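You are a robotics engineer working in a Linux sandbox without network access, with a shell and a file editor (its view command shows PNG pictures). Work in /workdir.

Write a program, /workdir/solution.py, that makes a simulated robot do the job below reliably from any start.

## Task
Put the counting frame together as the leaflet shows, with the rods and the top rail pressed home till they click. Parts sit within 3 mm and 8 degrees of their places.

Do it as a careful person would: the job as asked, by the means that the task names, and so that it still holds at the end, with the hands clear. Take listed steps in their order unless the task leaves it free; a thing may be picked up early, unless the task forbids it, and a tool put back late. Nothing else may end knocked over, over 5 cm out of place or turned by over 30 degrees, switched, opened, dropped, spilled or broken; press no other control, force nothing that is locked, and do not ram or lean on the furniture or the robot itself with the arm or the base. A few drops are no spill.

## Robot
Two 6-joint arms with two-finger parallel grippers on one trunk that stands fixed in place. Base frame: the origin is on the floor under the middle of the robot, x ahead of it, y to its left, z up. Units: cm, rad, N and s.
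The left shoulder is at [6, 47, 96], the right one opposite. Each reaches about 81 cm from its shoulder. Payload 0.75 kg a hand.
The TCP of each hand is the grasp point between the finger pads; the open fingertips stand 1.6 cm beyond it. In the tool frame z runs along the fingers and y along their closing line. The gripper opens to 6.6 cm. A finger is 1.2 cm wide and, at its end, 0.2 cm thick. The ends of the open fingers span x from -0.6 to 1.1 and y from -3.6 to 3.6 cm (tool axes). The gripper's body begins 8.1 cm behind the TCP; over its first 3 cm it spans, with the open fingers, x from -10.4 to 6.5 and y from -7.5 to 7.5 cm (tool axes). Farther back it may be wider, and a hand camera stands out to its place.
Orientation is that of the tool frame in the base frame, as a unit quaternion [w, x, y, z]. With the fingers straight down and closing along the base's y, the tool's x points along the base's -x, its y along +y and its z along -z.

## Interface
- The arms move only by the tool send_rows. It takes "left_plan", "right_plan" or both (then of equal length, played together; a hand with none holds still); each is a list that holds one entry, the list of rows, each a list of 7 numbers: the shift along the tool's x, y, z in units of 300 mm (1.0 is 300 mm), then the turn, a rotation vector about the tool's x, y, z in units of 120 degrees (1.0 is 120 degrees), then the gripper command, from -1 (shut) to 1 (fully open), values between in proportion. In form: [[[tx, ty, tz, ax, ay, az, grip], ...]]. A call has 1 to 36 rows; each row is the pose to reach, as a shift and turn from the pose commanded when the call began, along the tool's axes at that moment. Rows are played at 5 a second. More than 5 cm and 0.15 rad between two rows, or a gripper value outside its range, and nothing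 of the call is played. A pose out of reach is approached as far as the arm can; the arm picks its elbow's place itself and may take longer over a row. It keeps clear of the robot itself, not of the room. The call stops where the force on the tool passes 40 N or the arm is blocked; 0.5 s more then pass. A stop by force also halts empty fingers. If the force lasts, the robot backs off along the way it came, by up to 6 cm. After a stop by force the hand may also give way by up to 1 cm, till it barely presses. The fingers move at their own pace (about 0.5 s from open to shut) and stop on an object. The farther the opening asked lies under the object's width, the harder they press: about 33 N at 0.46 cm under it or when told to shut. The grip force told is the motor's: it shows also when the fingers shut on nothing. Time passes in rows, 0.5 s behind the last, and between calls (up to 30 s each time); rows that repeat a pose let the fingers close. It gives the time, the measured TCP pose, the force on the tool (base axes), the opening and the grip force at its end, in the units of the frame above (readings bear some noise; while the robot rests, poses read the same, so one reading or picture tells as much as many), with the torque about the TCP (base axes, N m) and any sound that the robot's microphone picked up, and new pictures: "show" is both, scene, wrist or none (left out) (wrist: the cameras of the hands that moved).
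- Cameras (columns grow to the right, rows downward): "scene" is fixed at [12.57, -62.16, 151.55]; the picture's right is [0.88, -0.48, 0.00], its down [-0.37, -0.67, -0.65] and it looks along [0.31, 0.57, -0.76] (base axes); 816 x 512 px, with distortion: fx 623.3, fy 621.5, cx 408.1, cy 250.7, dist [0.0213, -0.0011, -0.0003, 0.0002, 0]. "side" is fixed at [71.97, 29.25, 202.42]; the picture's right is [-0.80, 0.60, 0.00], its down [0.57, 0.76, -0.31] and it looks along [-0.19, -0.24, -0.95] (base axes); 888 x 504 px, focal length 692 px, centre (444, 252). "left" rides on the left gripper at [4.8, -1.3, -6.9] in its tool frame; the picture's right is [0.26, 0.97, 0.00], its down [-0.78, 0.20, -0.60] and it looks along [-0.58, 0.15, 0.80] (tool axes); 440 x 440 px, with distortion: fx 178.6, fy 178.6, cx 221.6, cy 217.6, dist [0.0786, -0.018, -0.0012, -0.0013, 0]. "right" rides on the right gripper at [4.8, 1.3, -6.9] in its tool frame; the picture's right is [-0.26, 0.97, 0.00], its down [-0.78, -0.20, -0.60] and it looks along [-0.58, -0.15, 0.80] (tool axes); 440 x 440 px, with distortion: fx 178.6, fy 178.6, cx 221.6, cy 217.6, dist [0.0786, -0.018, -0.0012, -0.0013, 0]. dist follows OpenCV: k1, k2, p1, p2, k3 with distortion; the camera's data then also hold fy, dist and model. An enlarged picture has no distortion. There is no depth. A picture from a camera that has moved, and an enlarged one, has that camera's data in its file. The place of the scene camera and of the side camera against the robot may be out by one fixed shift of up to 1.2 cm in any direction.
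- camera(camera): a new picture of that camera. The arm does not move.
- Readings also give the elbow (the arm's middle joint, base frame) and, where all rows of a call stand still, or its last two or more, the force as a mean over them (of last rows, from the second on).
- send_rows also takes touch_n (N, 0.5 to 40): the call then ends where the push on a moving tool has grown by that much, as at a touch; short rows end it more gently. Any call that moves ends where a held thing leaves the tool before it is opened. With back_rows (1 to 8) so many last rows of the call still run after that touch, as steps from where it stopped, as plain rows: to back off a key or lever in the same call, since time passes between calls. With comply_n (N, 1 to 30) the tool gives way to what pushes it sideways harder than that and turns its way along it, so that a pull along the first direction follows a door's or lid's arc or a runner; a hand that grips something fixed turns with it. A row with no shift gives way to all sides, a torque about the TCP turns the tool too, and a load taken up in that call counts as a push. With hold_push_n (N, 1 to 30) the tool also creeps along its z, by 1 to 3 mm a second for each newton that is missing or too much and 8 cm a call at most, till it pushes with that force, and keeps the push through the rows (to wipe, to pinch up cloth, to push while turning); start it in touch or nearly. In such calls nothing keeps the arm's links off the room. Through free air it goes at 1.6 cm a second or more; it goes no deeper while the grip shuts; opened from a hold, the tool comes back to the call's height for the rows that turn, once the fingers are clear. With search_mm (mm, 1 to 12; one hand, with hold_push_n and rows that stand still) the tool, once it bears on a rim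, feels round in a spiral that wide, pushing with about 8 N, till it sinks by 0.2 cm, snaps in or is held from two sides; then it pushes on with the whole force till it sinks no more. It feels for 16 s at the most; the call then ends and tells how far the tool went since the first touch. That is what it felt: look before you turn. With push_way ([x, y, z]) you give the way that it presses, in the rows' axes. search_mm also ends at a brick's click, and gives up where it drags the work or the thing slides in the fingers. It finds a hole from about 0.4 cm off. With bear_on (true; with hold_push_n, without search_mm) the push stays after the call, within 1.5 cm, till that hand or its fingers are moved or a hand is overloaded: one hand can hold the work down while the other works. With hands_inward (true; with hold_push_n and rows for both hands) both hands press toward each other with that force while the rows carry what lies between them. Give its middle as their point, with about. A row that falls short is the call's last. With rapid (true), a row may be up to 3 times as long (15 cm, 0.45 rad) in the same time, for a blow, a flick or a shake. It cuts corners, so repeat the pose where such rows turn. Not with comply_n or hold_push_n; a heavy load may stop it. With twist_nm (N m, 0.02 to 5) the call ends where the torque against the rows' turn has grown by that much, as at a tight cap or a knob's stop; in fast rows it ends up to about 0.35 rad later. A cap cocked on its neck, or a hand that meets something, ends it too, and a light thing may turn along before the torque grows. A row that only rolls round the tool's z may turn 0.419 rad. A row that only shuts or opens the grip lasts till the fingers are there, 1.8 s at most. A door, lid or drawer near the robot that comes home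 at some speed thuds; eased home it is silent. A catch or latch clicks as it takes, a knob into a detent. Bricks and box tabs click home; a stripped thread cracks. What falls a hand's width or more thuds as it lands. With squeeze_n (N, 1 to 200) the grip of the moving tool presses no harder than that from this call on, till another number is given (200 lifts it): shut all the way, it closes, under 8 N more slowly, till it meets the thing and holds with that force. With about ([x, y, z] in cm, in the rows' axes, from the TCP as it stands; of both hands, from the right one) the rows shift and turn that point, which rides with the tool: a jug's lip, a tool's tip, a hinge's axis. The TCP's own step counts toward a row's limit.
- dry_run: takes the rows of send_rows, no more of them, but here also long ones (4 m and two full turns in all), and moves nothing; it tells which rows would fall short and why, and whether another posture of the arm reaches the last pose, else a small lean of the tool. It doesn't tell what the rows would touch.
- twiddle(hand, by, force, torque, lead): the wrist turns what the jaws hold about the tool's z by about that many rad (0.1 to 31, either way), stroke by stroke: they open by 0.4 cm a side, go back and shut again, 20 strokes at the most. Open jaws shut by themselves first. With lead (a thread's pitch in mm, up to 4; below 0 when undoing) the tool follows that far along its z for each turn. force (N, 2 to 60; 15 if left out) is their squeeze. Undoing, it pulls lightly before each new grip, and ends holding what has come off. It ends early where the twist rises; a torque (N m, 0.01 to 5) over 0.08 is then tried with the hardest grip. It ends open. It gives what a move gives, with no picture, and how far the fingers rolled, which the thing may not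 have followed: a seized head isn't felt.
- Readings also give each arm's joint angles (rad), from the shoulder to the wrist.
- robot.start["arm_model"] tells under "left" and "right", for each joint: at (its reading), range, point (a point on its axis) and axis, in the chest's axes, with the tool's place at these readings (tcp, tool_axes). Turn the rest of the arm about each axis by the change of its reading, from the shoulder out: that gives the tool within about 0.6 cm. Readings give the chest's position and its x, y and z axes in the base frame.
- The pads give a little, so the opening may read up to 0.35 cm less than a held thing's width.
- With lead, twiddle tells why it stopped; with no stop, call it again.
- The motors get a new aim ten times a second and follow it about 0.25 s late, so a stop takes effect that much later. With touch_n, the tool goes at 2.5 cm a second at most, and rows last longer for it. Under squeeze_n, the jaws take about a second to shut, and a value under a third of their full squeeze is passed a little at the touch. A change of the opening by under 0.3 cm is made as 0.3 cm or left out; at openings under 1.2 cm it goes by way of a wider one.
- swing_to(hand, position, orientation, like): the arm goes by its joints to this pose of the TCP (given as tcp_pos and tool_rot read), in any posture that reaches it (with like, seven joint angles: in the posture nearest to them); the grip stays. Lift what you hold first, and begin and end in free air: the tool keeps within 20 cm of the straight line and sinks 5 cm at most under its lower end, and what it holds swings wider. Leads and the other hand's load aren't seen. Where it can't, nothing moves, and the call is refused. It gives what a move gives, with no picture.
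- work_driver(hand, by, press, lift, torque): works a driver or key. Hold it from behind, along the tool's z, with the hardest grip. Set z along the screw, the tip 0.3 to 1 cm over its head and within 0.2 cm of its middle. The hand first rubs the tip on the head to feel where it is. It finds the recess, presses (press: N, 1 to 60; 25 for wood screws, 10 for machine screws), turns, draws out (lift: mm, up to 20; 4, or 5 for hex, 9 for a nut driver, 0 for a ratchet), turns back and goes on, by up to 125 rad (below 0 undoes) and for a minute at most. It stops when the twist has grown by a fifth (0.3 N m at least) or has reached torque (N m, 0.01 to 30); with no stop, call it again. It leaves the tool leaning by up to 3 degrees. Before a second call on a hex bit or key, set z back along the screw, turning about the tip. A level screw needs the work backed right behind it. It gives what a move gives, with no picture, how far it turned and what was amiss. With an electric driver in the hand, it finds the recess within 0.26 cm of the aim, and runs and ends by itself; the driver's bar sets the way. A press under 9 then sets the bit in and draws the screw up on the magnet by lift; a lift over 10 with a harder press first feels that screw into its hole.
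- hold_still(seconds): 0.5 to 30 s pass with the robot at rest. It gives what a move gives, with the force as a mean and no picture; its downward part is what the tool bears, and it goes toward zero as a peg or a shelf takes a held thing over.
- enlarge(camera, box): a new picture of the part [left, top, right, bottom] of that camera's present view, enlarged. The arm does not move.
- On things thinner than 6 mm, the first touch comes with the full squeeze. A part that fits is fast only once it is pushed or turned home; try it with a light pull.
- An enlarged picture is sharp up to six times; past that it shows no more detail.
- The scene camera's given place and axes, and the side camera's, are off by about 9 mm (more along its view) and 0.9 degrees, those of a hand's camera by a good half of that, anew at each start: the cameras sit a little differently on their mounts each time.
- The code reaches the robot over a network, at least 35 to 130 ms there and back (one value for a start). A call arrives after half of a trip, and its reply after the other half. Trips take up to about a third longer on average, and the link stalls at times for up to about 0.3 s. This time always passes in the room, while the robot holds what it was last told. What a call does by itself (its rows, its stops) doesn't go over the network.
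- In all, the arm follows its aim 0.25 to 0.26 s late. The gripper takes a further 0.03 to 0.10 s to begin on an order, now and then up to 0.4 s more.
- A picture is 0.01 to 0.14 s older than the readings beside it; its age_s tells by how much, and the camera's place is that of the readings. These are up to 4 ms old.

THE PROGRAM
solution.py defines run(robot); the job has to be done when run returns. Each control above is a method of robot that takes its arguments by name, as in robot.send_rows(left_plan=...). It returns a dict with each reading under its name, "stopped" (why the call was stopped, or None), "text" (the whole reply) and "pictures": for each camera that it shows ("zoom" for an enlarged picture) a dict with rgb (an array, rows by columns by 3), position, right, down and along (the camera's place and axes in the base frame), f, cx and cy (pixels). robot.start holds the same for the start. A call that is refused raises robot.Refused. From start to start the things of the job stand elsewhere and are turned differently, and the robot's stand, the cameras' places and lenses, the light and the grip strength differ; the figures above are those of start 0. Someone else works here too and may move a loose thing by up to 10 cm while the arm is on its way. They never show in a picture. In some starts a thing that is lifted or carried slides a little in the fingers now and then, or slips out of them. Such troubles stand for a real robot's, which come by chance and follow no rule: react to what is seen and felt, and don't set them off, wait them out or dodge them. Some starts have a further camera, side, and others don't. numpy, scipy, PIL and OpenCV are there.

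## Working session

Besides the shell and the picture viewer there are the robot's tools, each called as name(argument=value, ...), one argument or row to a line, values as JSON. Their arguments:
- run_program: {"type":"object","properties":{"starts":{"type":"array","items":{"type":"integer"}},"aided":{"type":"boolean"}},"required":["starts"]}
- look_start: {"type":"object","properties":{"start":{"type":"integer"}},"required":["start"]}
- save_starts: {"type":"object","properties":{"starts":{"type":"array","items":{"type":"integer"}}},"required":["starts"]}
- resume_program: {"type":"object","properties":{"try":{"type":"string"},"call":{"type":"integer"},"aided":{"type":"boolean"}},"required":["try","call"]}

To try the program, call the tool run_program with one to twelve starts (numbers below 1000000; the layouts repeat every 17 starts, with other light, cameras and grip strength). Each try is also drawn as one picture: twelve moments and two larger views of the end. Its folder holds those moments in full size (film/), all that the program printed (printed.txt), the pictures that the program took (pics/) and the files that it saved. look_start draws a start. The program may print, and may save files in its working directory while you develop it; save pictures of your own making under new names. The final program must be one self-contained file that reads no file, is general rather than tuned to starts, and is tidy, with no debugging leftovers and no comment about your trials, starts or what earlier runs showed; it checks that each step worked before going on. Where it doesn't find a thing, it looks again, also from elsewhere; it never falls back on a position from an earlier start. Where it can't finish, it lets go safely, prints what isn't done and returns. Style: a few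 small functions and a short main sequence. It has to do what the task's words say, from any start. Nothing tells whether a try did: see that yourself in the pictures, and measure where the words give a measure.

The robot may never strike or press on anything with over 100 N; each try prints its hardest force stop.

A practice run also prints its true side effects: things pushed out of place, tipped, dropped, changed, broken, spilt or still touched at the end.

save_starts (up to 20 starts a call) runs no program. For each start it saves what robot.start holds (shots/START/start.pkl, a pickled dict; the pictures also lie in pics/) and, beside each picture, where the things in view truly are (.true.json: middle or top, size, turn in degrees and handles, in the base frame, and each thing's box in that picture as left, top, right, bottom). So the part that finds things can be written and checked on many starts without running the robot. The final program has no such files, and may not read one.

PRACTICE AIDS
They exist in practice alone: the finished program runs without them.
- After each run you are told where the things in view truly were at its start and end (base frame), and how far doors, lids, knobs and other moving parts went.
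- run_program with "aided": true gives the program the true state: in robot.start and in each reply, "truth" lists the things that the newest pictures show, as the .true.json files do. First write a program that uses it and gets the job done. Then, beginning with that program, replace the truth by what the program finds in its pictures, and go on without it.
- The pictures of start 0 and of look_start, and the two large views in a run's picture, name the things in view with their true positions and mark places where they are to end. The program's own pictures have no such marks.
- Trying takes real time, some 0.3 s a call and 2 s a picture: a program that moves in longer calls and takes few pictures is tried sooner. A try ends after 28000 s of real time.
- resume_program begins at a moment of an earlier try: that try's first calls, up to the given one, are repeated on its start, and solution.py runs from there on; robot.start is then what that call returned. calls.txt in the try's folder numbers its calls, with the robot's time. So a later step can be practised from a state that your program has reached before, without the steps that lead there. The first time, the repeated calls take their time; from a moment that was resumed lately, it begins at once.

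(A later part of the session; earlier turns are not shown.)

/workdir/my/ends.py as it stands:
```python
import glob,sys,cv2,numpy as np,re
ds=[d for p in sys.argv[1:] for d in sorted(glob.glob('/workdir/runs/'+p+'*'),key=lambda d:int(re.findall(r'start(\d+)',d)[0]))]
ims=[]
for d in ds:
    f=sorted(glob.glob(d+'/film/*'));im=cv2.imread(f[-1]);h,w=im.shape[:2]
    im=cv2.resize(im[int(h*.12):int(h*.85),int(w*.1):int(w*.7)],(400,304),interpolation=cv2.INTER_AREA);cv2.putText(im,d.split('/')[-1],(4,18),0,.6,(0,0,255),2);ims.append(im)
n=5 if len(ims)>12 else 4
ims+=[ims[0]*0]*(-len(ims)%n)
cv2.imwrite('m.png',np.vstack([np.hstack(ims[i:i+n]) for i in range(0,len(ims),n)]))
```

run_program(
  starts=[1000,1001,1002,1003,1004,1005,1006,1007,1008,1009,1010,1011],
)

```text
start 1000: the program ran to its end; ended at 1191 s after 726 calls; force stops 0; side effects: none; picture: runs/027_start1000/film.png
truly, at the start (base frame, cm): counting frame stand middle [43.1, -8.9, 81.6], turned -90.0 degrees; yellow counting bead middle [23.7, 5.9, 73.9], turned -142.0 degrees; yellow counting bead middle [33.7, -31.8, 73.9], turned 49.0 degrees; yellow counting bead middle [54.2, 15.1, 73.9], turned -74.0 degrees; yellow counting bead middle [40.0, 5.8, 73.9], turned 151.0 degrees; red counting bead middle [40.8, 12.0, 73.9], turned -1.0 degrees; yellow counting bead middle [50.4, -41.6, 73.9], turned 0.0 degrees; yellow counting bead middle [21.2, 13.6, 73.9], turned 15.0 degrees; yellow counting bead middle [34.1, 4.5, 73.9], turned 0.0 degrees; green counting bead middle [39.8, -39.0, 73.9], turned -148.0 degrees; red counting bead middle [27.0, -30.2, 73.9], turned -25.0 degrees; yellow counting bead middle [46.1, 5.1, 73.9], turned -95.0 degrees; yellow counting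 bead middle [36.9, 18.8, 73.9], turned 22.0 degrees; yellow counting bead middle [24.9, -37.7, 73.9], turned -75.0 degrees; yellow counting bead middle [34.4, -22.1, 73.9], turned 93.0 degrees; red counting bead middle [47.9, 13.9, 73.9], turned -144.0 degrees
truly, at the end (base frame, cm): counting frame stand middle [43.1, -8.9, 81.6], turned -90.0 degrees; yellow counting bead middle [43.1, -13.1, 76.3], turned 156.0 degrees; yellow counting bead middle [43.1, -4.7, 76.3], turned 107.0 degrees; yellow counting bead middle [43.1, -8.9, 80.1], turned -117.0 degrees; yellow counting bead middle [43.2, -4.7, 80.1], turned 162.0 degrees; red counting bead middle [43.0, -8.9, 86.7], turned 16.0 degrees; yellow counting bead middle [43.1, -13.0, 82.0], turned 111.0 degrees; yellow counting bead middle [43.1, -4.7, 78.2], turned 99.0 degrees; yellow counting bead middle [43.1, -13.1, 78.2], turned -5.0 degrees; green counting bead middle [43.1, -8.9, 82.0], turned -77.0 degrees; red counting bead middle [43.1, -4.6, 86.7], turned -70.0 degrees; yellow counting bead middle [43.1, -13.1, 80.1], turned -87.0 degrees; yellow counting bead middle [43.1, -8.9, 78.2], turned -17.0 degrees; yellow counting bead middle [43.1, -4.7, 82.0], turned -165.0 degrees; yellow counting bead middle [43.1, -8.9, 76.3], turned 58.0 degrees; red counting bead middle [43.1, -13.1, 86.7], turned -166.0 degrees

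start 1001: the program ran to its end; ended at 1120 s after 705 calls; force stops 0; side effects: none; picture: runs/027_start1001/film.png
truly, at the start (base frame, cm): counting frame stand middle [54.7, -0.3, 81.6], turned -89.0 degrees; yellow counting bead middle [36.2, 12.8, 73.9], turned 112.0 degrees; yellow counting bead middle [48.5, -20.9, 73.9], turned 70.0 degrees; yellow counting bead middle [30.5, 5.2, 73.9], turned 177.0 degrees; yellow counting bead middle [47.9, 25.6, 73.9], turned 113.0 degrees; red counting bead middle [41.6, 24.8, 73.9], turned -10.0 degrees; yellow counting bead middle [47.9, -31.0, 73.9], turned -25.0 degrees; yellow counting bead middle [48.3, 31.5, 73.9], turned 98.0 degrees; yellow counting bead middle [33.5, 19.6, 73.9], turned -35.0 degrees; green counting bead middle [57.0, -30.5, 73.9], turned -148.0 degrees; red counting bead middle [46.3, -14.2, 73.9], turned -174.0 degrees; yellow counting bead middle [35.2, 28.8, 73.9], turned 78.0 degrees; yellow counting bead middle [51.0, 16.8, 73.9], turned 152.0 degrees; yellow counting bead middle [41.7, -29.1, 73.9], turned 82.0 degrees; yellow counting bead middle [42.0, 15.5, 73.9], turned -4.0 degrees; red counting bead middle [54.7, 26.2, 73.9], turned 73.0 degrees
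truly, at the end (base frame, cm): counting frame stand middle [54.8, -0.4, 81.6], turned -90.0 degrees; yellow counting bead middle [54.8, -0.4, 78.2], turned 84.0 degrees; yellow counting bead middle [54.8, -4.6, 80.1], turned 79.0 degrees; yellow counting bead middle [54.8, 3.8, 82.0], turned 108.0 degrees; yellow counting bead middle [54.8, 3.7, 80.1], turned 38.0 degrees; red counting bead middle [54.7, 3.8, 86.7], turned -80.0 degrees; yellow counting bead middle [54.8, -4.6, 78.2], turned 97.0 degrees; yellow counting bead middle [54.8, 3.8, 78.2], turned 71.0 degrees; yellow counting bead middle [54.8, -0.4, 76.3], turned -24.0 degrees; green counting bead middle [54.8, -0.4, 82.0], turned -58.0 degrees; red counting bead middle [54.8, -4.6, 86.7], turned -167.0 degrees; yellow counting bead middle [54.8, 3.8, 76.3], turned 21.0 degrees; yellow counting bead middle [54.8, -4.7, 82.0], turned 98.0 degrees; yellow counting bead middle [54.9, -4.6, 76.3], turned 150.0 degrees; yellow counting bead middle [54.8, -0.4, 80.1], turned 8.0 degrees; red counting bead middle [54.8, -0.4, 86.7], turned 28.0 degrees

start 1002: the program ran to its end; ended at 1298 s after 811 calls; force stops 0; side effects: none; picture: runs/027_start1002/film.png
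truly, at the start (base frame, cm): counting frame stand middle [54.5, -5.4, 81.6], turned -95.0 degrees; yellow counting bead middle [49.1, 25.2, 73.9], turned -133.0 degrees; yellow counting bead middle [40.3, -25.2, 73.9], turned -70.0 degrees; yellow counting bead middle [65.9, 19.5, 73.9], turned -74.0 degrees; yellow counting bead middle [42.2, 24.7, 73.9], turned -122.0 degrees; red counting bead middle [45.4, 15.0, 73.9], turned 89.0 degrees; yellow counting bead middle [47.3, -21.0, 73.9], turned -69.0 degrees; yellow counting bead middle [53.5, 10.7, 73.9], turned 28.0 degrees; yellow counting bead middle [58.2, 21.1, 73.9], turned -109.0 degrees; green counting bead middle [53.8, -35.4, 73.9], turned -169.0 degrees; red counting bead middle [37.6, -16.2, 73.9], turned 107.0 degrees; yellow counting bead middle [36.8, 7.6, 73.9], turned -53.0 degrees; yellow counting bead middle [33.4, 24.1, 73.9], turned -7.0 degrees; yellow counting bead middle [36.8, -33.3, 73.9], turned 104.0 degrees; yellow counting bead middle [34.5, -7.7, 73.9], turned -164.0 degrees; red counting bead middle [44.5, -10.4, 73.9], turned -88.0 degrees
truly, at the end (base frame, cm): counting frame stand middle [54.4, -5.3, 81.6], turned -94.0 degrees; yellow counting bead middle [54.4, -5.3, 80.1], turned -168.0 degrees; yellow counting bead middle [54.4, -5.3, 76.3], turned -85.0 degrees; yellow counting bead middle [54.1, -9.5, 82.0], turned -141.0 degrees; yellow counting bead middle [54.7, -1.1, 80.1], turned -160.0 degrees; red counting bead middle [54.2, -9.5, 86.7], turned 88.0 degrees; yellow counting bead middle [54.7, -1.1, 78.2], turned -8.0 degrees; yellow counting bead middle [54.7, -1.1, 82.0], turned 12.0 degrees; yellow counting bead middle [54.1, -9.5, 80.1], turned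 -124.0 degrees; green counting bead middle [54.4, -5.3, 82.0], turned -47.0 degrees; red counting bead middle [54.7, -1.1, 86.7], turned 92.0 degrees; yellow counting bead middle [54.4, -5.3, 78.2], turned -78.0 degrees; yellow counting bead middle [54.2, -9.5, 78.2], turned -54.0 degrees; yellow counting bead middle [54.7, -1.1, 76.3], turned 139.0 degrees; yellow counting bead middle [54.1, -9.5, 76.3], turned -117.0 degrees; red counting bead middle [54.4, -5.2, 86.7], turned -73.0 degrees
Trying again: the bead isn't where it was

start 1003: the program ran to its end; ended at 1240 s after 794 calls; force stops 0; side effects: none; picture: runs/027_start1003/film.png
truly, at the start (base frame, cm): counting frame stand middle [57.3, -9.2, 81.6], turned -93.0 degrees; yellow counting bead middle [44.4, 18.6, 73.9], turned -119.0 degrees; yellow counting bead middle [45.3, -37.6, 73.9], turned 52.0 degrees; yellow counting bead middle [67.2, 17.1, 73.9], turned -35.0 degrees; yellow counting bead middle [48.3, 10.8, 73.9], turned 10.0 degrees; red counting bead middle [37.8, 17.2, 73.9], turned -117.0 degrees; yellow counting bead middle [37.3, -36.8, 73.9], turned 148.0 degrees; yellow counting bead middle [50.9, 20.0, 73.9], turned 98.0 degrees; yellow counting bead middle [35.1, 1.2, 73.9], turned -91.0 degrees; green counting bead middle [47.7, -19.9, 73.9], turned -71.0 degrees; red counting bead middle [46.4, -30.2, 73.9], turned 177.0 degrees; yellow counting bead middle [34.2, -10.0, 73.9], turned 30.0 degrees; yellow counting bead middle [41.2, 7.5, 73.9], turned 64.0 degrees; yellow counting bead middle [56.1, -24.1, 73.9], turned 21.0 degrees; yellow counting bead middle [39.2, -25.3, 73.9], turned 156.0 degrees; red counting bead middle [58.4,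 11.2, 73.9], turned 111.0 degrees
truly, at the end (base frame, cm): counting frame stand middle [57.3, -9.2, 81.6], turned -93.0 degrees; yellow counting bead middle [57.3, -9.2, 80.1], turned 155.0 degrees; yellow counting bead middle [57.1, -13.3, 76.3], turned 122.0 degrees; yellow counting bead middle [57.1, -13.4, 82.0], turned -85.0 degrees; yellow counting bead middle [57.5, -5.0, 82.0], turned -13.0 degrees; red counting bead middle [57.3, -9.2, 86.7], turned -110.0 degrees; yellow counting bead middle [57.5, -4.9, 76.3], turned -151.0 degrees; yellow counting bead middle [57.1, -13.4, 80.1], turned 94.0 degrees; yellow counting bead middle [57.3, -9.2, 78.2], turned -77.0 degrees; green counting bead middle [57.3, -9.2, 82.0], turned -82.0 degrees; red counting bead middle [57.5, -4.9, 86.7], turned -133.0 degrees; yellow counting bead middle [57.5, -5.0, 78.2], turned 69.0 degrees; yellow counting bead middle [57.1, -13.5, 78.2], turned 84.0 degrees; yellow counting bead middle [57.5, -5.0, 80.1], turned -21.0 degrees; yellow counting bead middle [57.3, -9.2, 76.3], turned 161.0 degrees; red counting bead middle [57.1, -13.4, 86.7], turned 151.0 degrees

start 1004: the program ran to its end; ended at 1379 s after 842 calls; force stops 1, the hardest at 44 N; side effects: soroban bead00 on the floor; picture: runs/027_start1004/film.png
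truly, at the start (base frame, cm): counting frame stand middle [49.4, -5.9, 81.6], turned -86.0 degrees; yellow counting bead middle [37.1, 25.4, 73.9], turned 15.0 degrees; yellow counting bead middle [33.0, -25.3, 73.9], turned 111.0 degrees; yellow counting bead middle [64.3, 19.4, 73.9], turned 50.0 degrees; yellow counting bead middle [29.6, 10.2, 73.9], turned -60.0 degrees; red counting bead middle [39.7, 16.7, 73.9], turned -24.0 degrees; yellow counting bead middle [32.6, -18.4, 73.9], turned -11.0 degrees; yellow counting bead middle [29.5, 19.8, 73.9], turned 155.0 degrees; yellow counting bead middle [38.6, 10.2, 73.9], turned -6.0 degrees; green counting bead middle [37.3, -31.6, 73.9], turned 174.0 degrees; red counting bead middle [29.3, -32.2, 73.9], turned 132.0 degrees; yellow counting bead middle [50.4, 27.1, 73.9], turned -31.0 degrees; yellow counting bead middle [57.6, 19.4, 73.9], turned -169.0 degrees; yellow counting bead middle [50.1, -36.8, 73.9], turned 9.0 degrees; yellow counting bead middle [43.4, -20.7, 73.9], turned 15.0 degrees; red counting bead middle [51.1, 11.6, 73.9], turned 0.0 degrees
truly, at the end (base frame, cm): 
Trying again: the left arm stopped: stopped in row 1 (left hand): the force on the tool passed its limit at 44 N (the readings are from after the stop); the commanded pose is now the measured one
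Trying again: no yellow bead can be found
Trying again: no yellow bead can be found
Trying again: no yellow bead can be found
Trying again: no yellow bead can be found
Trying again: no yellow bead can be found
Trying again: no yellow bead can be found
Trying again: no yellow bead can be found
Trying again: no yellow bead can be found
Not done: yellow bead, beam, red bead, red bead, red bead, rail

start 1005: the program ran to its end; ended at 1320 s after 839 calls; force stops 0; side effects: none; picture: runs/027_start1005/film.png
truly, at the start (base frame, cm): counting frame stand middle [51.6, -4.9, 81.6], turned -100.0 degrees; yellow counting bead middle [53.4, 26.2, 73.9], turned -57.0 degrees; yellow counting bead middle [41.6, -25.5, 73.9], turned 0.0 degrees; yellow counting bead middle [44.1, 22.9, 73.9], turned -23.0 degrees; yellow counting bead middle [57.1, 16.6, 73.9], turned 127.0 degrees; red counting bead middle [48.3, 10.1, 73.9], turned -86.0 degrees; yellow counting bead middle [52.8, -36.4, 73.9], turned 131.0 degrees; yellow counting bead middle [37.1, 21.2, 73.9], turned -145.0 degrees; yellow counting bead middle [39.1, 11.9, 73.9], turned -14.0 degrees; green counting bead middle [34.1, -27.8, 73.9], turned -145.0 degrees; red counting bead middle [40.3, -15.6, 73.9], turned 64.0 degrees; yellow counting bead middle [50.3, 16.5, 73.9], turned -9.0 degrees; yellow counting bead middle [30.1, 15.9, 73.9], turned 0.0 degrees; yellow counting bead middle [59.8, -32.7, 73.9], turned -173.0 degrees; yellow counting bead middle [35.7, -36.5, 73.9], turned 166.0 degrees; red counting bead middle [57.2, 9.9, 73.9], turned -96.0 degrees
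truly, at the end (base frame, cm): counting frame stand middle [51.8, -5.1, 81.6], turned -101.0 degrees; yellow counting bead middle [51.0, -9.2, 80.1], turned -75.0 degrees; yellow counting bead middle [51.8, -5.0, 76.3], turned 15.0 degrees; yellow counting bead middle [51.7, -5.1, 80.1], turned 27.0 degrees; yellow counting bead middle [51.0, -9.2, 82.0], turned 114.0 degrees; red counting bead middle [51.8, -5.1, 86.7], turned -54.0 degrees; yellow counting bead middle [52.6, -0.9, 78.2], turned -144.0 degrees; yellow counting bead middle [52.6, -0.9, 80.1], turned 137.0 degrees; yellow counting bead middle [50.9, -9.2, 78.2], turned -7.0 degrees; green counting bead middle [51.8, -5.1, 82.0], turned -121.0 degrees; red counting bead middle [52.7, -1.0, 86.7], turned 96.0 degrees; yellow counting bead middle [52.6, -1.0, 82.0], turned -68.0 degrees; yellow counting bead middle [51.7, -5.1, 78.2], turned -30.0 degrees; yellow counting bead middle [51.0, -9.2, 76.3], turned -79.0 degrees; yellow counting bead middle [52.6, -1.0, 76.3], turned -98.0 degrees; red counting bead middle [51.0, -9.3, 86.7], turned -119.0 degrees
Trying again: the bead isn't where it was

start 1006: the program ran to its end; ended at 1529 s after 897 calls; force stops 0; side effects: none; picture: runs/027_start1006/film.png
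truly, at the start (base frame, cm): counting frame stand middle [57.0, -9.3, 81.6], turned -85.0 degrees; yellow counting bead middle [54.5, 6.4, 73.9], turned -58.0 degrees; yellow counting bead middle [36.8, -35.5, 73.9], turned 107.0 degrees; yellow counting bead middle [38.7, 8.7, 73.9], turned -124.0 degrees; yellow counting bead middle [45.2, 6.9, 73.9], turned 40.0 degrees; red counting bead middle [54.6, 13.3, 73.9], turned -9.0 degrees; yellow counting bead middle [52.1, -31.5, 73.9], turned -89.0 degrees; yellow counting bead middle [65.1, 18.7, 73.9], turned -31.0 degrees; yellow counting bead middle [38.3, 18.2, 73.9], turned -169.0 degrees; green counting bead middle [61.5, -41.6, 73.9], turned -28.0 degrees; red counting bead middle [45.0, -32.5, 73.9], turned -136.0 degrees; yellow counting bead middle [55.0, 20.4, 73.9], turned -153.0 degrees; yellow counting bead middle [47.5, 19.4, 73.9], turned -169.0 degrees; yellow counting bead middle [37.4, -21.5, 73.9], turned 99.0 degrees; yellow counting bead middle [45.7, -23.6, 73.9], turned 116.0 degrees; red counting bead middle [61.0, 9.6, 73.9], turned -160.0 degrees
truly, at the end (base frame, cm): counting frame stand middle [57.0, -9.3, 81.6], turned -85.0 degrees; yellow counting bead middle [56.6, -5.1, 82.0], turned -91.0 degrees; yellow counting bead middle [56.7, -5.1, 76.3], turned 113.0 degrees; yellow counting bead middle [57.0, -9.3, 78.2], turned -132.0 degrees; yellow counting bead middle [57.4, -13.5, 78.2], turned 66.0 degrees; red counting bead middle [57.0, -9.3, 86.7], turned -9.0 degrees; yellow counting bead middle [56.6, -5.1, 78.2], turned -76.0 degrees; yellow counting bead middle [57.3, -13.5, 82.0], turned -64.0 degrees; yellow counting bead middle [56.6, -5.1, 80.1], turned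 -169.0 degrees; green counting bead middle [57.0, -9.4, 82.0], turned 110.0 degrees; red counting bead middle [56.7, -5.1, 86.7], turned -66.0 degrees; yellow counting bead middle [57.3, -13.5, 80.1], turned -167.0 degrees; yellow counting bead middle [57.0, -9.3, 80.1], turned 173.0 degrees; yellow counting bead middle [57.0, -9.3, 76.3], turned 96.0 degrees; yellow counting bead middle [57.3, -13.4, 76.3], turned -172.0 degrees; red counting bead middle [57.3, -13.5, 86.7], turned -155.0 degrees
Trying again: the bead isn't where it was

start 1007: the program ran to its end; ended at 1152 s after 743 calls; force stops 0; side effects: none; picture: runs/027_start1007/film.png
truly, at the start (base frame, cm): counting frame stand middle [48.7, -16.2, 81.6], turned -88.0 degrees; yellow counting bead middle [26.4, 8.6, 73.9], turned 69.0 degrees; yellow counting bead middle [24.7, -19.2, 73.9], turned -51.0 degrees; yellow counting bead middle [45.2, 0.9, 73.9], turned 2.0 degrees; yellow counting bead middle [28.2, 1.8, 73.9], turned -62.0 degrees; red counting bead middle [36.1, 12.1, 73.9], turned -162.0 degrees; yellow counting bead middle [35.3, -38.5, 73.9], turned -178.0 degrees; yellow counting bead middle [43.7, 13.3, 73.9], turned -104.0 degrees; yellow counting bead middle [52.3, 15.6, 73.9], turned -122.0 degrees; green counting bead middle [34.7, -44.8, 73.9], turned -42.0 degrees; red counting bead middle [30.1, -26.3, 73.9], turned -99.0 degrees; yellow counting bead middle [51.0, 6.2, 73.9], turned -161.0 degrees; yellow counting bead middle [29.6, 16.6, 73.9], turned 41.0 degrees; yellow counting bead middle [42.5, -32.3, 73.9], turned -84.0 degrees; yellow counting bead middle [36.3, -29.1, 73.9], turned 102.0 degrees; red counting bead middle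 [36.9, 0.9, 73.9], turned 8.0 degrees
truly, at the end (base frame, cm): counting frame stand middle [48.6, -16.2, 81.6], turned -88.0 degrees; yellow counting bead middle [48.8, -20.5, 78.2], turned 45.0 degrees; yellow counting bead middle [48.6, -16.2, 76.3], turned -154.0 degrees; yellow counting bead middle [48.5, -12.0, 80.1], turned 51.0 degrees; yellow counting bead middle [48.6, -16.2, 78.2], turned -107.0 degrees; red counting bead middle [48.8, -20.4, 86.7], turned -162.0 degrees; yellow counting bead middle [48.5, -12.1, 76.3], turned 178.0 degrees; yellow counting bead middle [48.5, -12.0, 82.0], turned -115.0 degrees; yellow counting bead middle [48.9, -20.4, 82.0], turned -59.0 degrees; green counting bead middle [48.7, -16.2, 82.0], turned 40.0 degrees; red counting bead middle [48.5, -12.0, 86.7], turned -117.0 degrees; yellow counting bead middle [48.8, -20.4, 80.1], turned -125.0 degrees; yellow counting bead middle [48.7, -16.2, 80.1], turned 45.0 degrees; yellow counting bead middle [48.5, -12.0, 78.2], turned -33.0 degrees; yellow counting bead middle [48.8, -20.4, 76.3], turned 143.0 degrees; red counting bead middle [48.7, -16.2, 86.7], turned -12.0 degrees
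Trying again: the bead isn't where it was

start 1008: the program ran to its end; ended at 1321 s after 796 calls; force stops 0; side effects: none; picture: runs/027_start1008/film.png
truly, at the start (base frame, cm): counting frame stand middle [57.6, -6.2, 81.6], turned -77.0 degrees; yellow counting bead middle [46.3, 3.0, 73.9], turned -1.0 degrees; yellow counting bead middle [52.7, -33.7, 73.9], turned -43.0 degrees; yellow counting bead middle [59.7, 11.2, 73.9], turned 85.0 degrees; yellow counting bead middle [56.1, 18.7, 73.9], turned -68.0 degrees; red counting bead middle [49.2, 25.2, 73.9], turned 18.0 degrees; yellow counting bead middle [43.4, -23.9, 73.9], turned -28.0 degrees; yellow counting bead middle [40.3, 25.8, 73.9], turned 124.0 degrees; yellow counting bead middle [47.3, 9.1, 73.9], turned 74.0 degrees; green counting bead middle [49.6, -23.7, 73.9], turned 76.0 degrees; red counting bead middle [36.9, -31.9, 73.9], turned -134.0 degrees; yellow counting bead middle [63.8, 23.0, 73.9], turned 155.0 degrees; yellow counting bead middle [37.7, 8.9, 73.9], turned -5.0 degrees; yellow counting bead middle [44.1, -31.7, 73.9], turned 66.0 degrees; yellow counting bead middle [36.7, -20.4, 73.9], turned -71.0 degrees; red counting bead middle [40.6, 14.7, 73.9], turned 103.0 degrees
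truly, at the end (base frame, cm): counting frame stand middle [57.6, -6.1, 81.6], turned -78.0 degrees; yellow counting bead middle [57.6, -6.2, 78.2], turned 8.0 degrees; yellow counting bead middle [56.7, -2.0, 78.2], turned 38.0 degrees; yellow counting bead middle [58.5, -10.3, 82.0], turned 85.0 degrees; yellow counting bead middle [58.5, -10.3, 80.1], turned -92.0 degrees; red counting bead middle [58.5, -10.3, 86.7], turned -32.0 degrees; yellow counting bead middle [58.5, -10.3, 76.3], turned 57.0 degrees; yellow counting bead middle [57.6, -6.2, 80.1], turned 145.0 degrees; yellow counting bead middle [58.5, -10.2, 78.2], turned 88.0 degrees; green counting bead middle [57.6, -6.1, 82.0], turned 62.0 degrees; red counting bead middle [57.6, -6.2, 86.7], turned -118.0 degrees; yellow counting bead middle [56.7, -2.1, 82.0], turned 90.0 degrees; yellow counting bead middle [56.7, -2.0, 80.1], turned -40.0 degrees; yellow counting bead middle [57.7, -6.2, 76.3], turned 126.0 degrees; yellow counting bead middle [56.8, -2.0, 76.3], turned -64.0 degrees; red counting bead middle [56.7, -2.0, 86.7], turned 94.0 degrees

start 1009: the program ran to its end; ended at 1744 s after 1001 calls; force stops 0; side effects: none; picture: runs/027_start1009/film.png
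truly, at the start (base frame, cm): counting frame stand middle [54.4, -0.1, 81.6], turned -83.0 degrees; yellow counting bead middle [41.7, 27.9, 73.9], turned 74.0 degrees; yellow counting bead middle [49.2, -21.1, 73.9], turned 65.0 degrees; yellow counting bead middle [51.8, 30.5, 73.9], turned 116.0 degrees; yellow counting bead middle [39.9, 19.6, 73.9], turned -134.0 degrees; red counting bead middle [69.9, 24.2, 73.9], turned -17.0 degrees; yellow counting bead middle [49.9, -30.4, 73.9], turned -98.0 degrees; yellow counting bead middle [33.1, 30.4, 73.9], turned 140.0 degrees; yellow counting bead middle [37.7, 12.8, 73.9], turned -40.0 degrees; green counting bead middle [31.7, -23.7, 73.9], turned 119.0 degrees; red counting bead middle [41.8, -31.0, 73.9], turned -137.0 degrees; yellow counting bead middle [58.4, 29.5, 73.9], turned 101.0 degrees; yellow counting bead middle [32.1, 22.2, 73.9], turned -120.0 degrees; yellow counting bead middle [40.5, -18.5, 73.9], turned 160.0 degrees; yellow counting bead middle [34.6, -17.0, 73.9], turned 100.0 degrees; red counting bead middle [52.2, 15.4, 73.9], turned 77.0 degrees
truly, at the end (base frame, cm): counting frame stand middle [54.4, -0.1, 81.6], turned -83.0 degrees; yellow counting bead middle [53.9, 4.2, 78.2], turned 59.0 degrees; yellow counting bead middle [54.8, -4.3, 80.1], turned 149.0 degrees; yellow counting bead middle [54.4, -0.1, 80.1], turned 114.0 degrees; yellow counting bead middle [54.4, 0.0, 78.2], turned -162.0 degrees; red counting bead middle [54.9, -4.3, 86.7], turned -41.0 degrees; yellow counting bead middle [54.8, -4.3, 82.0], turned -151.0 degrees; yellow counting bead middle [54.0, 4.1, 76.3], turned 141.0 degrees; yellow counting bead middle [53.9, 4.2, 80.1], turned -31.0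 degrees; green counting bead middle [54.4, -0.1, 82.0], turned 157.0 degrees; red counting bead middle [54.4, -0.1, 86.7], turned -56.0 degrees; yellow counting bead middle [53.8, 4.1, 82.0], turned 28.0 degrees; yellow counting bead middle [54.4, -0.1, 76.3], turned -103.0 degrees; yellow counting bead middle [54.8, -4.2, 78.2], turned -138.0 degrees; yellow counting bead middle [54.9, -4.3, 76.3], turned 164.0 degrees; red counting bead middle [53.9, 4.1, 86.7], turned 20.0 degrees
Trying again: the bead isn't where it was
Trying again: no bead is in reach
Trying again: no bead is in reach
Trying again: no bead is in reach
Trying again: no bead is in reach
Trying again: no bead is in reach
Trying again: no bead is in reach

start 1010: the program ran to its end; ended at 1220 s after 769 calls; force stops 0; side effects: none; picture: runs/027_start1010/film.png
truly, at the start (base frame, cm): counting frame stand middle [53.5, -4.9, 81.6], turned -92.0 degrees; yellow counting bead middle [34.2, -2.8, 73.9], turned 26.0 degrees; yellow counting bead middle [40.6, -34.4, 73.9], turned -163.0 degrees; yellow counting bead middle [53.3, 10.6, 73.9], turned -13.0 degrees; yellow counting bead middle [41.2, 17.1, 73.9], turned -5.0 degrees; red counting bead middle [66.6, 12.3, 73.9], turned 84.0 degrees; yellow counting bead middle [47.7, -30.3, 73.9], turned 75.0 degrees; yellow counting bead middle [35.0, 23.2, 73.9], turned 117.0 degrees; yellow counting bead middle [40.0, 10.6, 73.9], turned 85.0 degrees; green counting bead middle [38.7, -41.2, 73.9], turned 115.0 degrees; red counting bead middle [53.9, -41.2, 73.9], turned -97.0 degrees; yellow counting bead middle [41.2, 4.7, 73.9], turned -58.0 degrees; yellow counting bead middle [33.2, 10.5, 73.9], turned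 129.0 degrees; yellow counting bead middle [47.4, -23.9, 73.9], turned -2.0 degrees; yellow counting bead middle [31.6, -35.4, 73.9], turned 38.0 degrees; red counting bead middle [58.9, 18.9, 73.9], turned 160.0 degrees
truly, at the end (base frame, cm): counting frame stand middle [53.5, -4.9, 81.6], turned -92.0 degrees; yellow counting bead middle [53.5, -4.9, 78.2], turned 3.0 degrees; yellow counting bead middle [53.5, -4.9, 76.3], turned -114.0 degrees; yellow counting bead middle [53.3, -9.1, 82.0], turned -43.0 degrees; yellow counting bead middle [53.6, -0.8, 82.0], turned -23.0 degrees; red counting bead middle [53.4, -9.1, 86.7], turned 49.0 degrees; yellow counting bead middle [53.4, -9.1, 76.3], turned 117.0 degrees; yellow counting bead middle [53.4, -9.2, 80.1], turned 46.0 degrees; yellow counting bead middle [53.5, -4.9, 80.1], turned 85.0 degrees; green counting bead middle [53.5, -5.0, 82.0], turned -163.0 degrees; red counting bead middle [53.6, -0.8, 86.7], turned 16.0 degrees; yellow counting bead middle [53.4, -9.1, 78.2], turned -49.0 degrees; yellow counting bead middle [53.7, -0.8, 80.1], turned 119.0 degrees; yellow counting bead middle [53.6, -0.8, 78.2], turned -6.0 degrees; yellow counting bead middle [53.6, -0.7, 76.3], turned 11.0 degrees; red counting bead middle [53.5, -4.9, 86.7], turned 89.0 degrees

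start 1011: the program ran to its end; ended at 1322 s after 799 calls; force stops 0; side effects: none; picture: runs/027_start1011/film.png
truly, at the start (base frame, cm): counting frame stand middle [45.1, -3.0, 81.6], turned -91.0 degrees; yellow counting bead middle [47.0, 13.1, 73.9], turned -12.0 degrees; yellow counting bead middle [31.4, -13.4, 73.9], turned 69.0 degrees; yellow counting bead middle [37.5, 18.1, 73.9], turned -174.0 degrees; yellow counting bead middle [56.5, 24.0, 73.9], turned 78.0 degrees; red counting bead middle [36.9, 25.3, 73.9], turned -153.0 degrees; yellow counting bead middle [38.1, -26.9, 73.9], turned 56.0 degrees; yellow counting bead middle [23.0, 10.4, 73.9], turned -11.0 degrees; yellow counting bead middle [30.2, 18.1, 73.9], turned 124.0 degrees; green counting bead middle [29.1, -26.8, 73.9], turned -1.0 degrees; red counting bead middle [22.7, -17.4, 73.9], turned 140.0 degrees; yellow counting bead middle [29.2, 8.7, 73.9], turned 170.0 degrees; yellow counting bead middle [23.6, 19.3, 73.9], turned -74.0 degrees; yellow counting bead middle [44.5, -36.3, 73.9], turned -83.0 degrees; yellow counting bead middle [23.4, -27.8, 73.9], turned 10.0 degrees; red counting bead middle [25.2, 26.4, 73.9], turned -94.0 degrees
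truly, at the end (base frame, cm): counting frame stand middle [45.1, -3.0, 81.6], turned -91.0 degrees; yellow counting bead middle [45.2, 1.2, 82.0], turned -71.0 degrees; yellow counting bead middle [45.0, -7.2, 76.3], turned 70.0 degrees; yellow counting bead middle [45.0, -7.2, 80.1], turned -170.0 degrees; yellow counting bead middle [45.0, -7.2, 82.0], turned 58.0 degrees; red counting bead middle [45.0, -7.2, 86.7], turned -164.0 degrees; yellow counting bead middle [45.2, 1.1, 76.3], turned 90.0 degrees; yellow counting bead middle [45.1, 1.2, 78.2], turned -83.0 degrees; yellow counting bead middle [45.1, -3.0, 80.1], turned 138.0 degrees; green counting bead middle [45.1, -3.1, 82.0], turned -26.0 degrees; red counting bead middle [45.1, 1.2, 86.7], turned 67.0 degrees; yellow counting bead middle [45.0, -3.0, 78.2], turned 142.0 degrees; yellow counting bead middle [45.1, 1.2, 80.1], turned -39.0 degrees; yellow counting bead middle [45.1, -3.0, 76.3], turned 38.0 degrees; yellow counting bead middle [45.0, -7.2, 78.2], turned -77.0 degrees; red counting bead middle [45.1, -3.0, 86.7], turned -39.0 degrees
Trying again: the right arm stopped: stopped in row 6 (right hand): the held thing left the tool; the commanded pose is now the measured one
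```

```bash
cd /workdir && ls runs/027_start1004 runs/027_start1004/film && ls runs/027_start1004/pics | wc -l && grep -n -i "stop\|thud\|limit" runs/027_start1004/calls.txt | head; head -5 runs/027_start1004/calls.txt; cat runs/027_start1004/printed.txt; cd my && python ends.py 027
```

```text
runs/027_start1004:
calls.txt
film
film.png
pics
printed.txt
solution.py

runs/027_start1004/film:
00_0s.png
01_39s.png
02_104s.png
03_153s.png
04_227s.png
05_318s.png
06_490s.png
07_671s.png
08_874s.png
09_1021s.png
10_1200s.png
11_1379s.png
574
1 0.8 s swing_to
2 4.0 s send_rows
3 4.8 s swing_to
4 6.2 s send_rows
5 6.3 s camera
Trying again: the left arm stopped: stopped in row 1 (left hand): the force on the tool passed its limit at 44 N (the readings are from after the stop); the commanded pose is now the measured one
Trying again: no yellow bead can be found
Trying again: no yellow bead can be found
Trying again: no yellow bead can be found
Trying again: no yellow bead can be found
Trying again: no yellow bead can be found
Trying again: no yellow bead can be found
Trying again: no yellow bead can be found
Trying again: no yellow bead can be found
Not done: yellow bead, beam, red bead, red bead, red bead, rail
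```

View /workdir/runs/027_start1004/film.png

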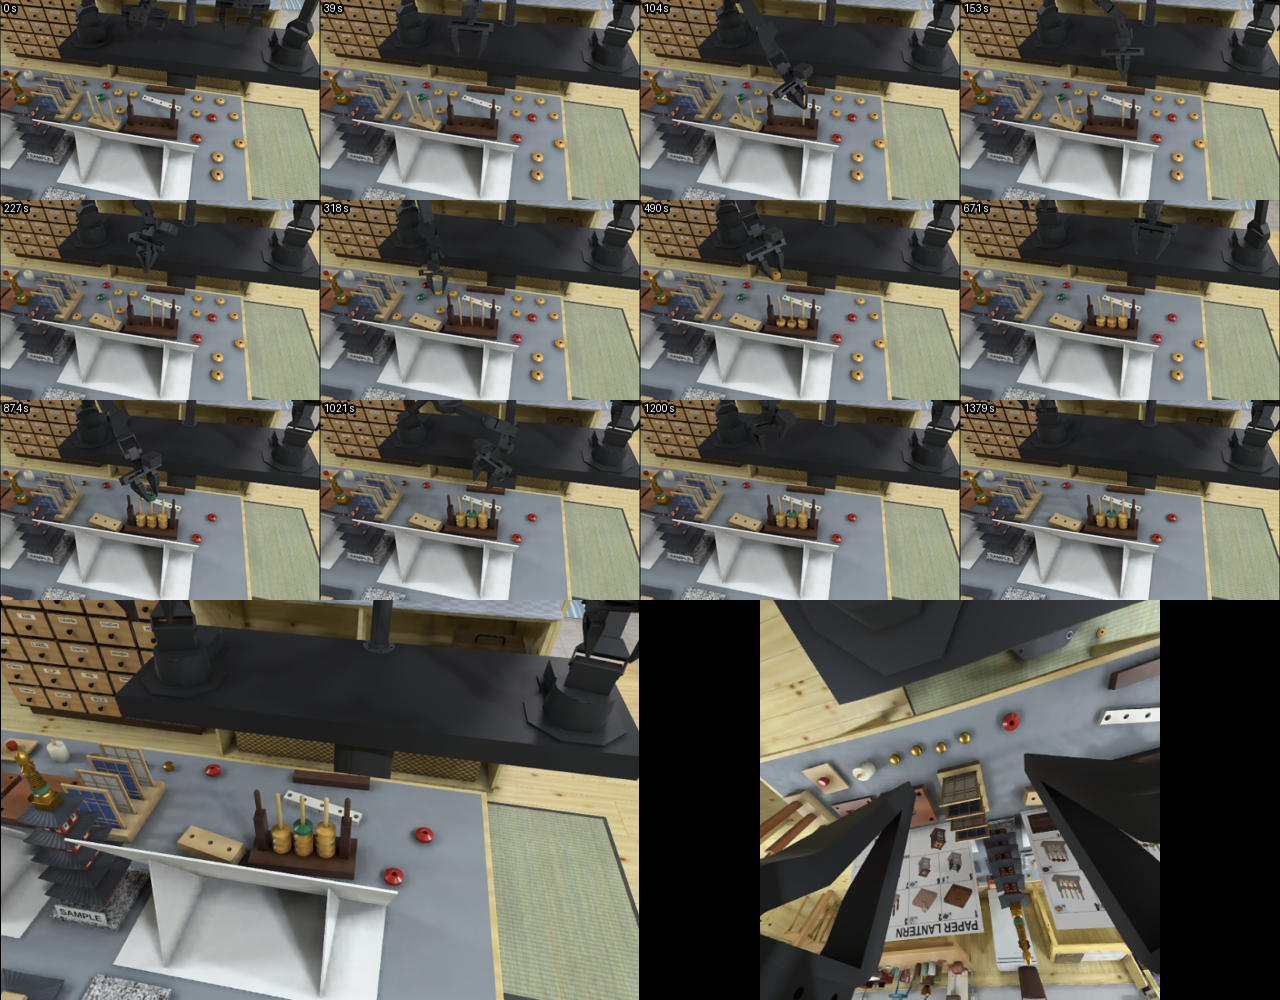

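```bash
cd /workdir/runs/027_start1004 && ls pics | grep png | tr '\n' ' ' | cut -c1-5000; echo; cat pics/$(ls pics | grep json | sed -n 30p); echo; awk '{print $1,$2,$4,$5,$6,$7,$8}' calls.txt | grep -n swing_to; cat /workdir/my/replay.py
```

```text
000_left.png 000_right.png 000_scene.png 000_side.png 006_left.png 008_left.png 011_left.png 013_left.png 016_left.png 018_left.png 021_left.png 024_right.png 027_right.png 029_right.png 032_right.png 034_right.png 037_right.png 039_right.png 043_right.png 046_right.png 052_right.png 056_right.png 058_right.png 065_right.png 068_right.png 079_right.png 083_right.png 098_right.png 101_right.png 104_right.png 109_right.png 114_right.png 116_right.png 125_right.png 130_right.png 151_right.png 154_right.png 157_right.png 162_right.png 167_right.png 169_right.png 179_right.png 183_right.png 200_right.png 203_right.png 206_right.png 212_right.png 213_zoom.png 216_right.png 217_zoom.png 220_right.png 221_zoom.png 231_right.png 235_right.png 238_right.png 243_right.png 244_zoom.png 247_right.png 248_zoom.png 250_right.png 251_zoom.png 264_right.png 267_right.png 269_right.png 275_right.png 276_zoom.png 279_right.png 280_zoom.png 283_right.png 284_zoom.png 297_right.png 300_right.png 303_right.png 308_right.png 309_zoom.png 312_right.png 313_zoom.png 316_right.png 317_zoom.png 328_right.png 331_right.png 334_right.png 339_right.png 340_zoom.png 345_right.png 346_zoom.png 349_right.png 350_zoom.png 359_right.png 364_right.png 367_right.png 372_right.png 373_zoom.png 376_right.png 377_zoom.png 380_right.png 381_zoom.png 391_right.png 395_left.png 399_left.png 404_left.png 405_zoom.png 408_left.png 409_zoom.png 412_left.png 413_zoom.png 427_left.png 430_left.png 433_left.png 442_right.png 444_right.png 446_right.png 448_right.png 450_right.png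 452_right.png 454_right.png 458_left.png 460_left.png 462_left.png 465_left.png 467_left.png 469_left.png 471_left.png 473_left.png 475_left.png 478_left.png 480_left.png 485_left.png 486_zoom.png 490_left.png 491_zoom.png 494_left.png 495_zoom.png 505_left.png 509_left.png 511_left.png 517_left.png 518_zoom.png 521_left.png 522_zoom.png 525_left.png 526_zoom.png 539_left.png 545_left.png 547_left.png 552_left.png 553_zoom.png 556_left.png 557_zoom.png 560_left.png 561_zoom.png 573_left.png 578_right.png 581_right.png 586_right.png 587_zoom.png 590_right.png 591_zoom.png 593_right.png 594_zoom.png 608_right.png 613_left.png 615_left.png 617_left.png 619_left.png 621_left.png 623_left.png 625_left.png 628_right.png 630_right.png 633_right.png 635_right.png 637_right.png 639_right.png 641_right.png 643_right.png 645_right.png 647_right.png 649_right.png 654_left.png 656_left.png 658_left.png 661_left.png 663_left.png 665_left.png 667_left.png 670_right.png 672_right.png 674_right.png 676_right.png 678_right.png 680_right.png 682_right.png 684_right.png 686_right.png 688_right.png 690_right.png 696_left.png 698_left.png 700_left.png 702_left.png 704_left.png 706_left.png 708_left.png 711_right.png 713_right.png 715_right.png 717_right.png 719_right.png 721_right.png 723_right.png 726_right.png 728_right.png 730_right.png 732_right.png 737_left.png 739_left.png 741_left.png 743_left.png 745_left.png 747_left.png 749_left.png 752_right.png 754_right.png 756_right.png 758_right.png 760_right.png 763_right.png 765_right.png 767_right.png 769_right.png 771_right.png 773_right.png 778_left.png 780_left.png 782_left.png 784_left.png 786_left.png 788_left.png 790_left.png 793_right.png 795_right.png 798_right.png 800_right.png 802_right.png 804_right.png 806_right.png 808_right.png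 810_right.png 812_right.png 814_right.png 819_left.png 821_left.png 823_left.png 825_left.png 827_left.png 829_left.png 831_left.png 835_right.png 837_right.png 839_right.png 841_right.png 843_right.png 845_right.png 847_right.png 849_right.png 851_right.png 853_right.png 855_right.png 860_left.png 862_left.png 864_left.png 866_left.png 868_left.png 870_left.png 873_left.png 876_right.png 878_right.png 880_right.png 882_right.png 884_right.png 886_right.png 888_right.png 890_right.png 892_right.png 894_right.png 896_right.png 

{"position": [43.68, -31.77, 87.53], "right": [-0.4989, 0.8423, 0.2039], "down": [0.2965, -0.055, 0.9534], "along": [0.8143, 0.5362, -0.2224], "f": 178.6, "cx": 221.6, "cy": 217.6, "fy": 178.6, "dist": [0.0786, -0.018, -0.0012, -0.0013, 0], "model": "radial", "age_s": 0.026}
1:1 0.8 swing_to    
3:3 4.8 swing_to    
396:396 630.0 swing_to    
"""python replay.py run : replays the run's own solution.py offline; load(run, hook) gives its namespace."""
import sys,os,pickle,glob,tempfile,cv2
class Done(BaseException): pass
def load(run,patch=lambda ns:None,upto=None):
    d=glob.glob('/workdir/runs/'+run)[0];L=pickle.load(open(d+'/rec.pkl','rb'));src=open(d+'/solution.py').read()
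    src=src[:src.index('import pickle as _pk')];ns={'note':lambda *a,**k:None};exec(compile(src,'sol','exec'),ns)
    class R:
        class Refused(Exception): pass
        start=L['start'];i=0
        def __getattr__(s,name):
            def call(**kw):
                if s.i>=(upto or len(L['log'])): raise Done('end')
                n,k,r=L['log'][s.i]
                if n!=name: raise Done(f'diverged {s.i}')
                s.i+=1
                if isinstance(r,str): raise s.Refused(r)
                return {**r,'pictures':{c:{**p,'rgb':cv2.imdecode(p['rgb'],1)} for c,p in r.get('pictures',{}).items()}}
            return call
    ns['R']=r=R();B=ns['Bench'];init=B.__init__
    def keep(b,robot): init(b,robot);ns['B']=b
    B.__init__=keep;patch(ns)
    try: ns['run'](r)
    except Done as e: print('replay:',e)
    return ns
```

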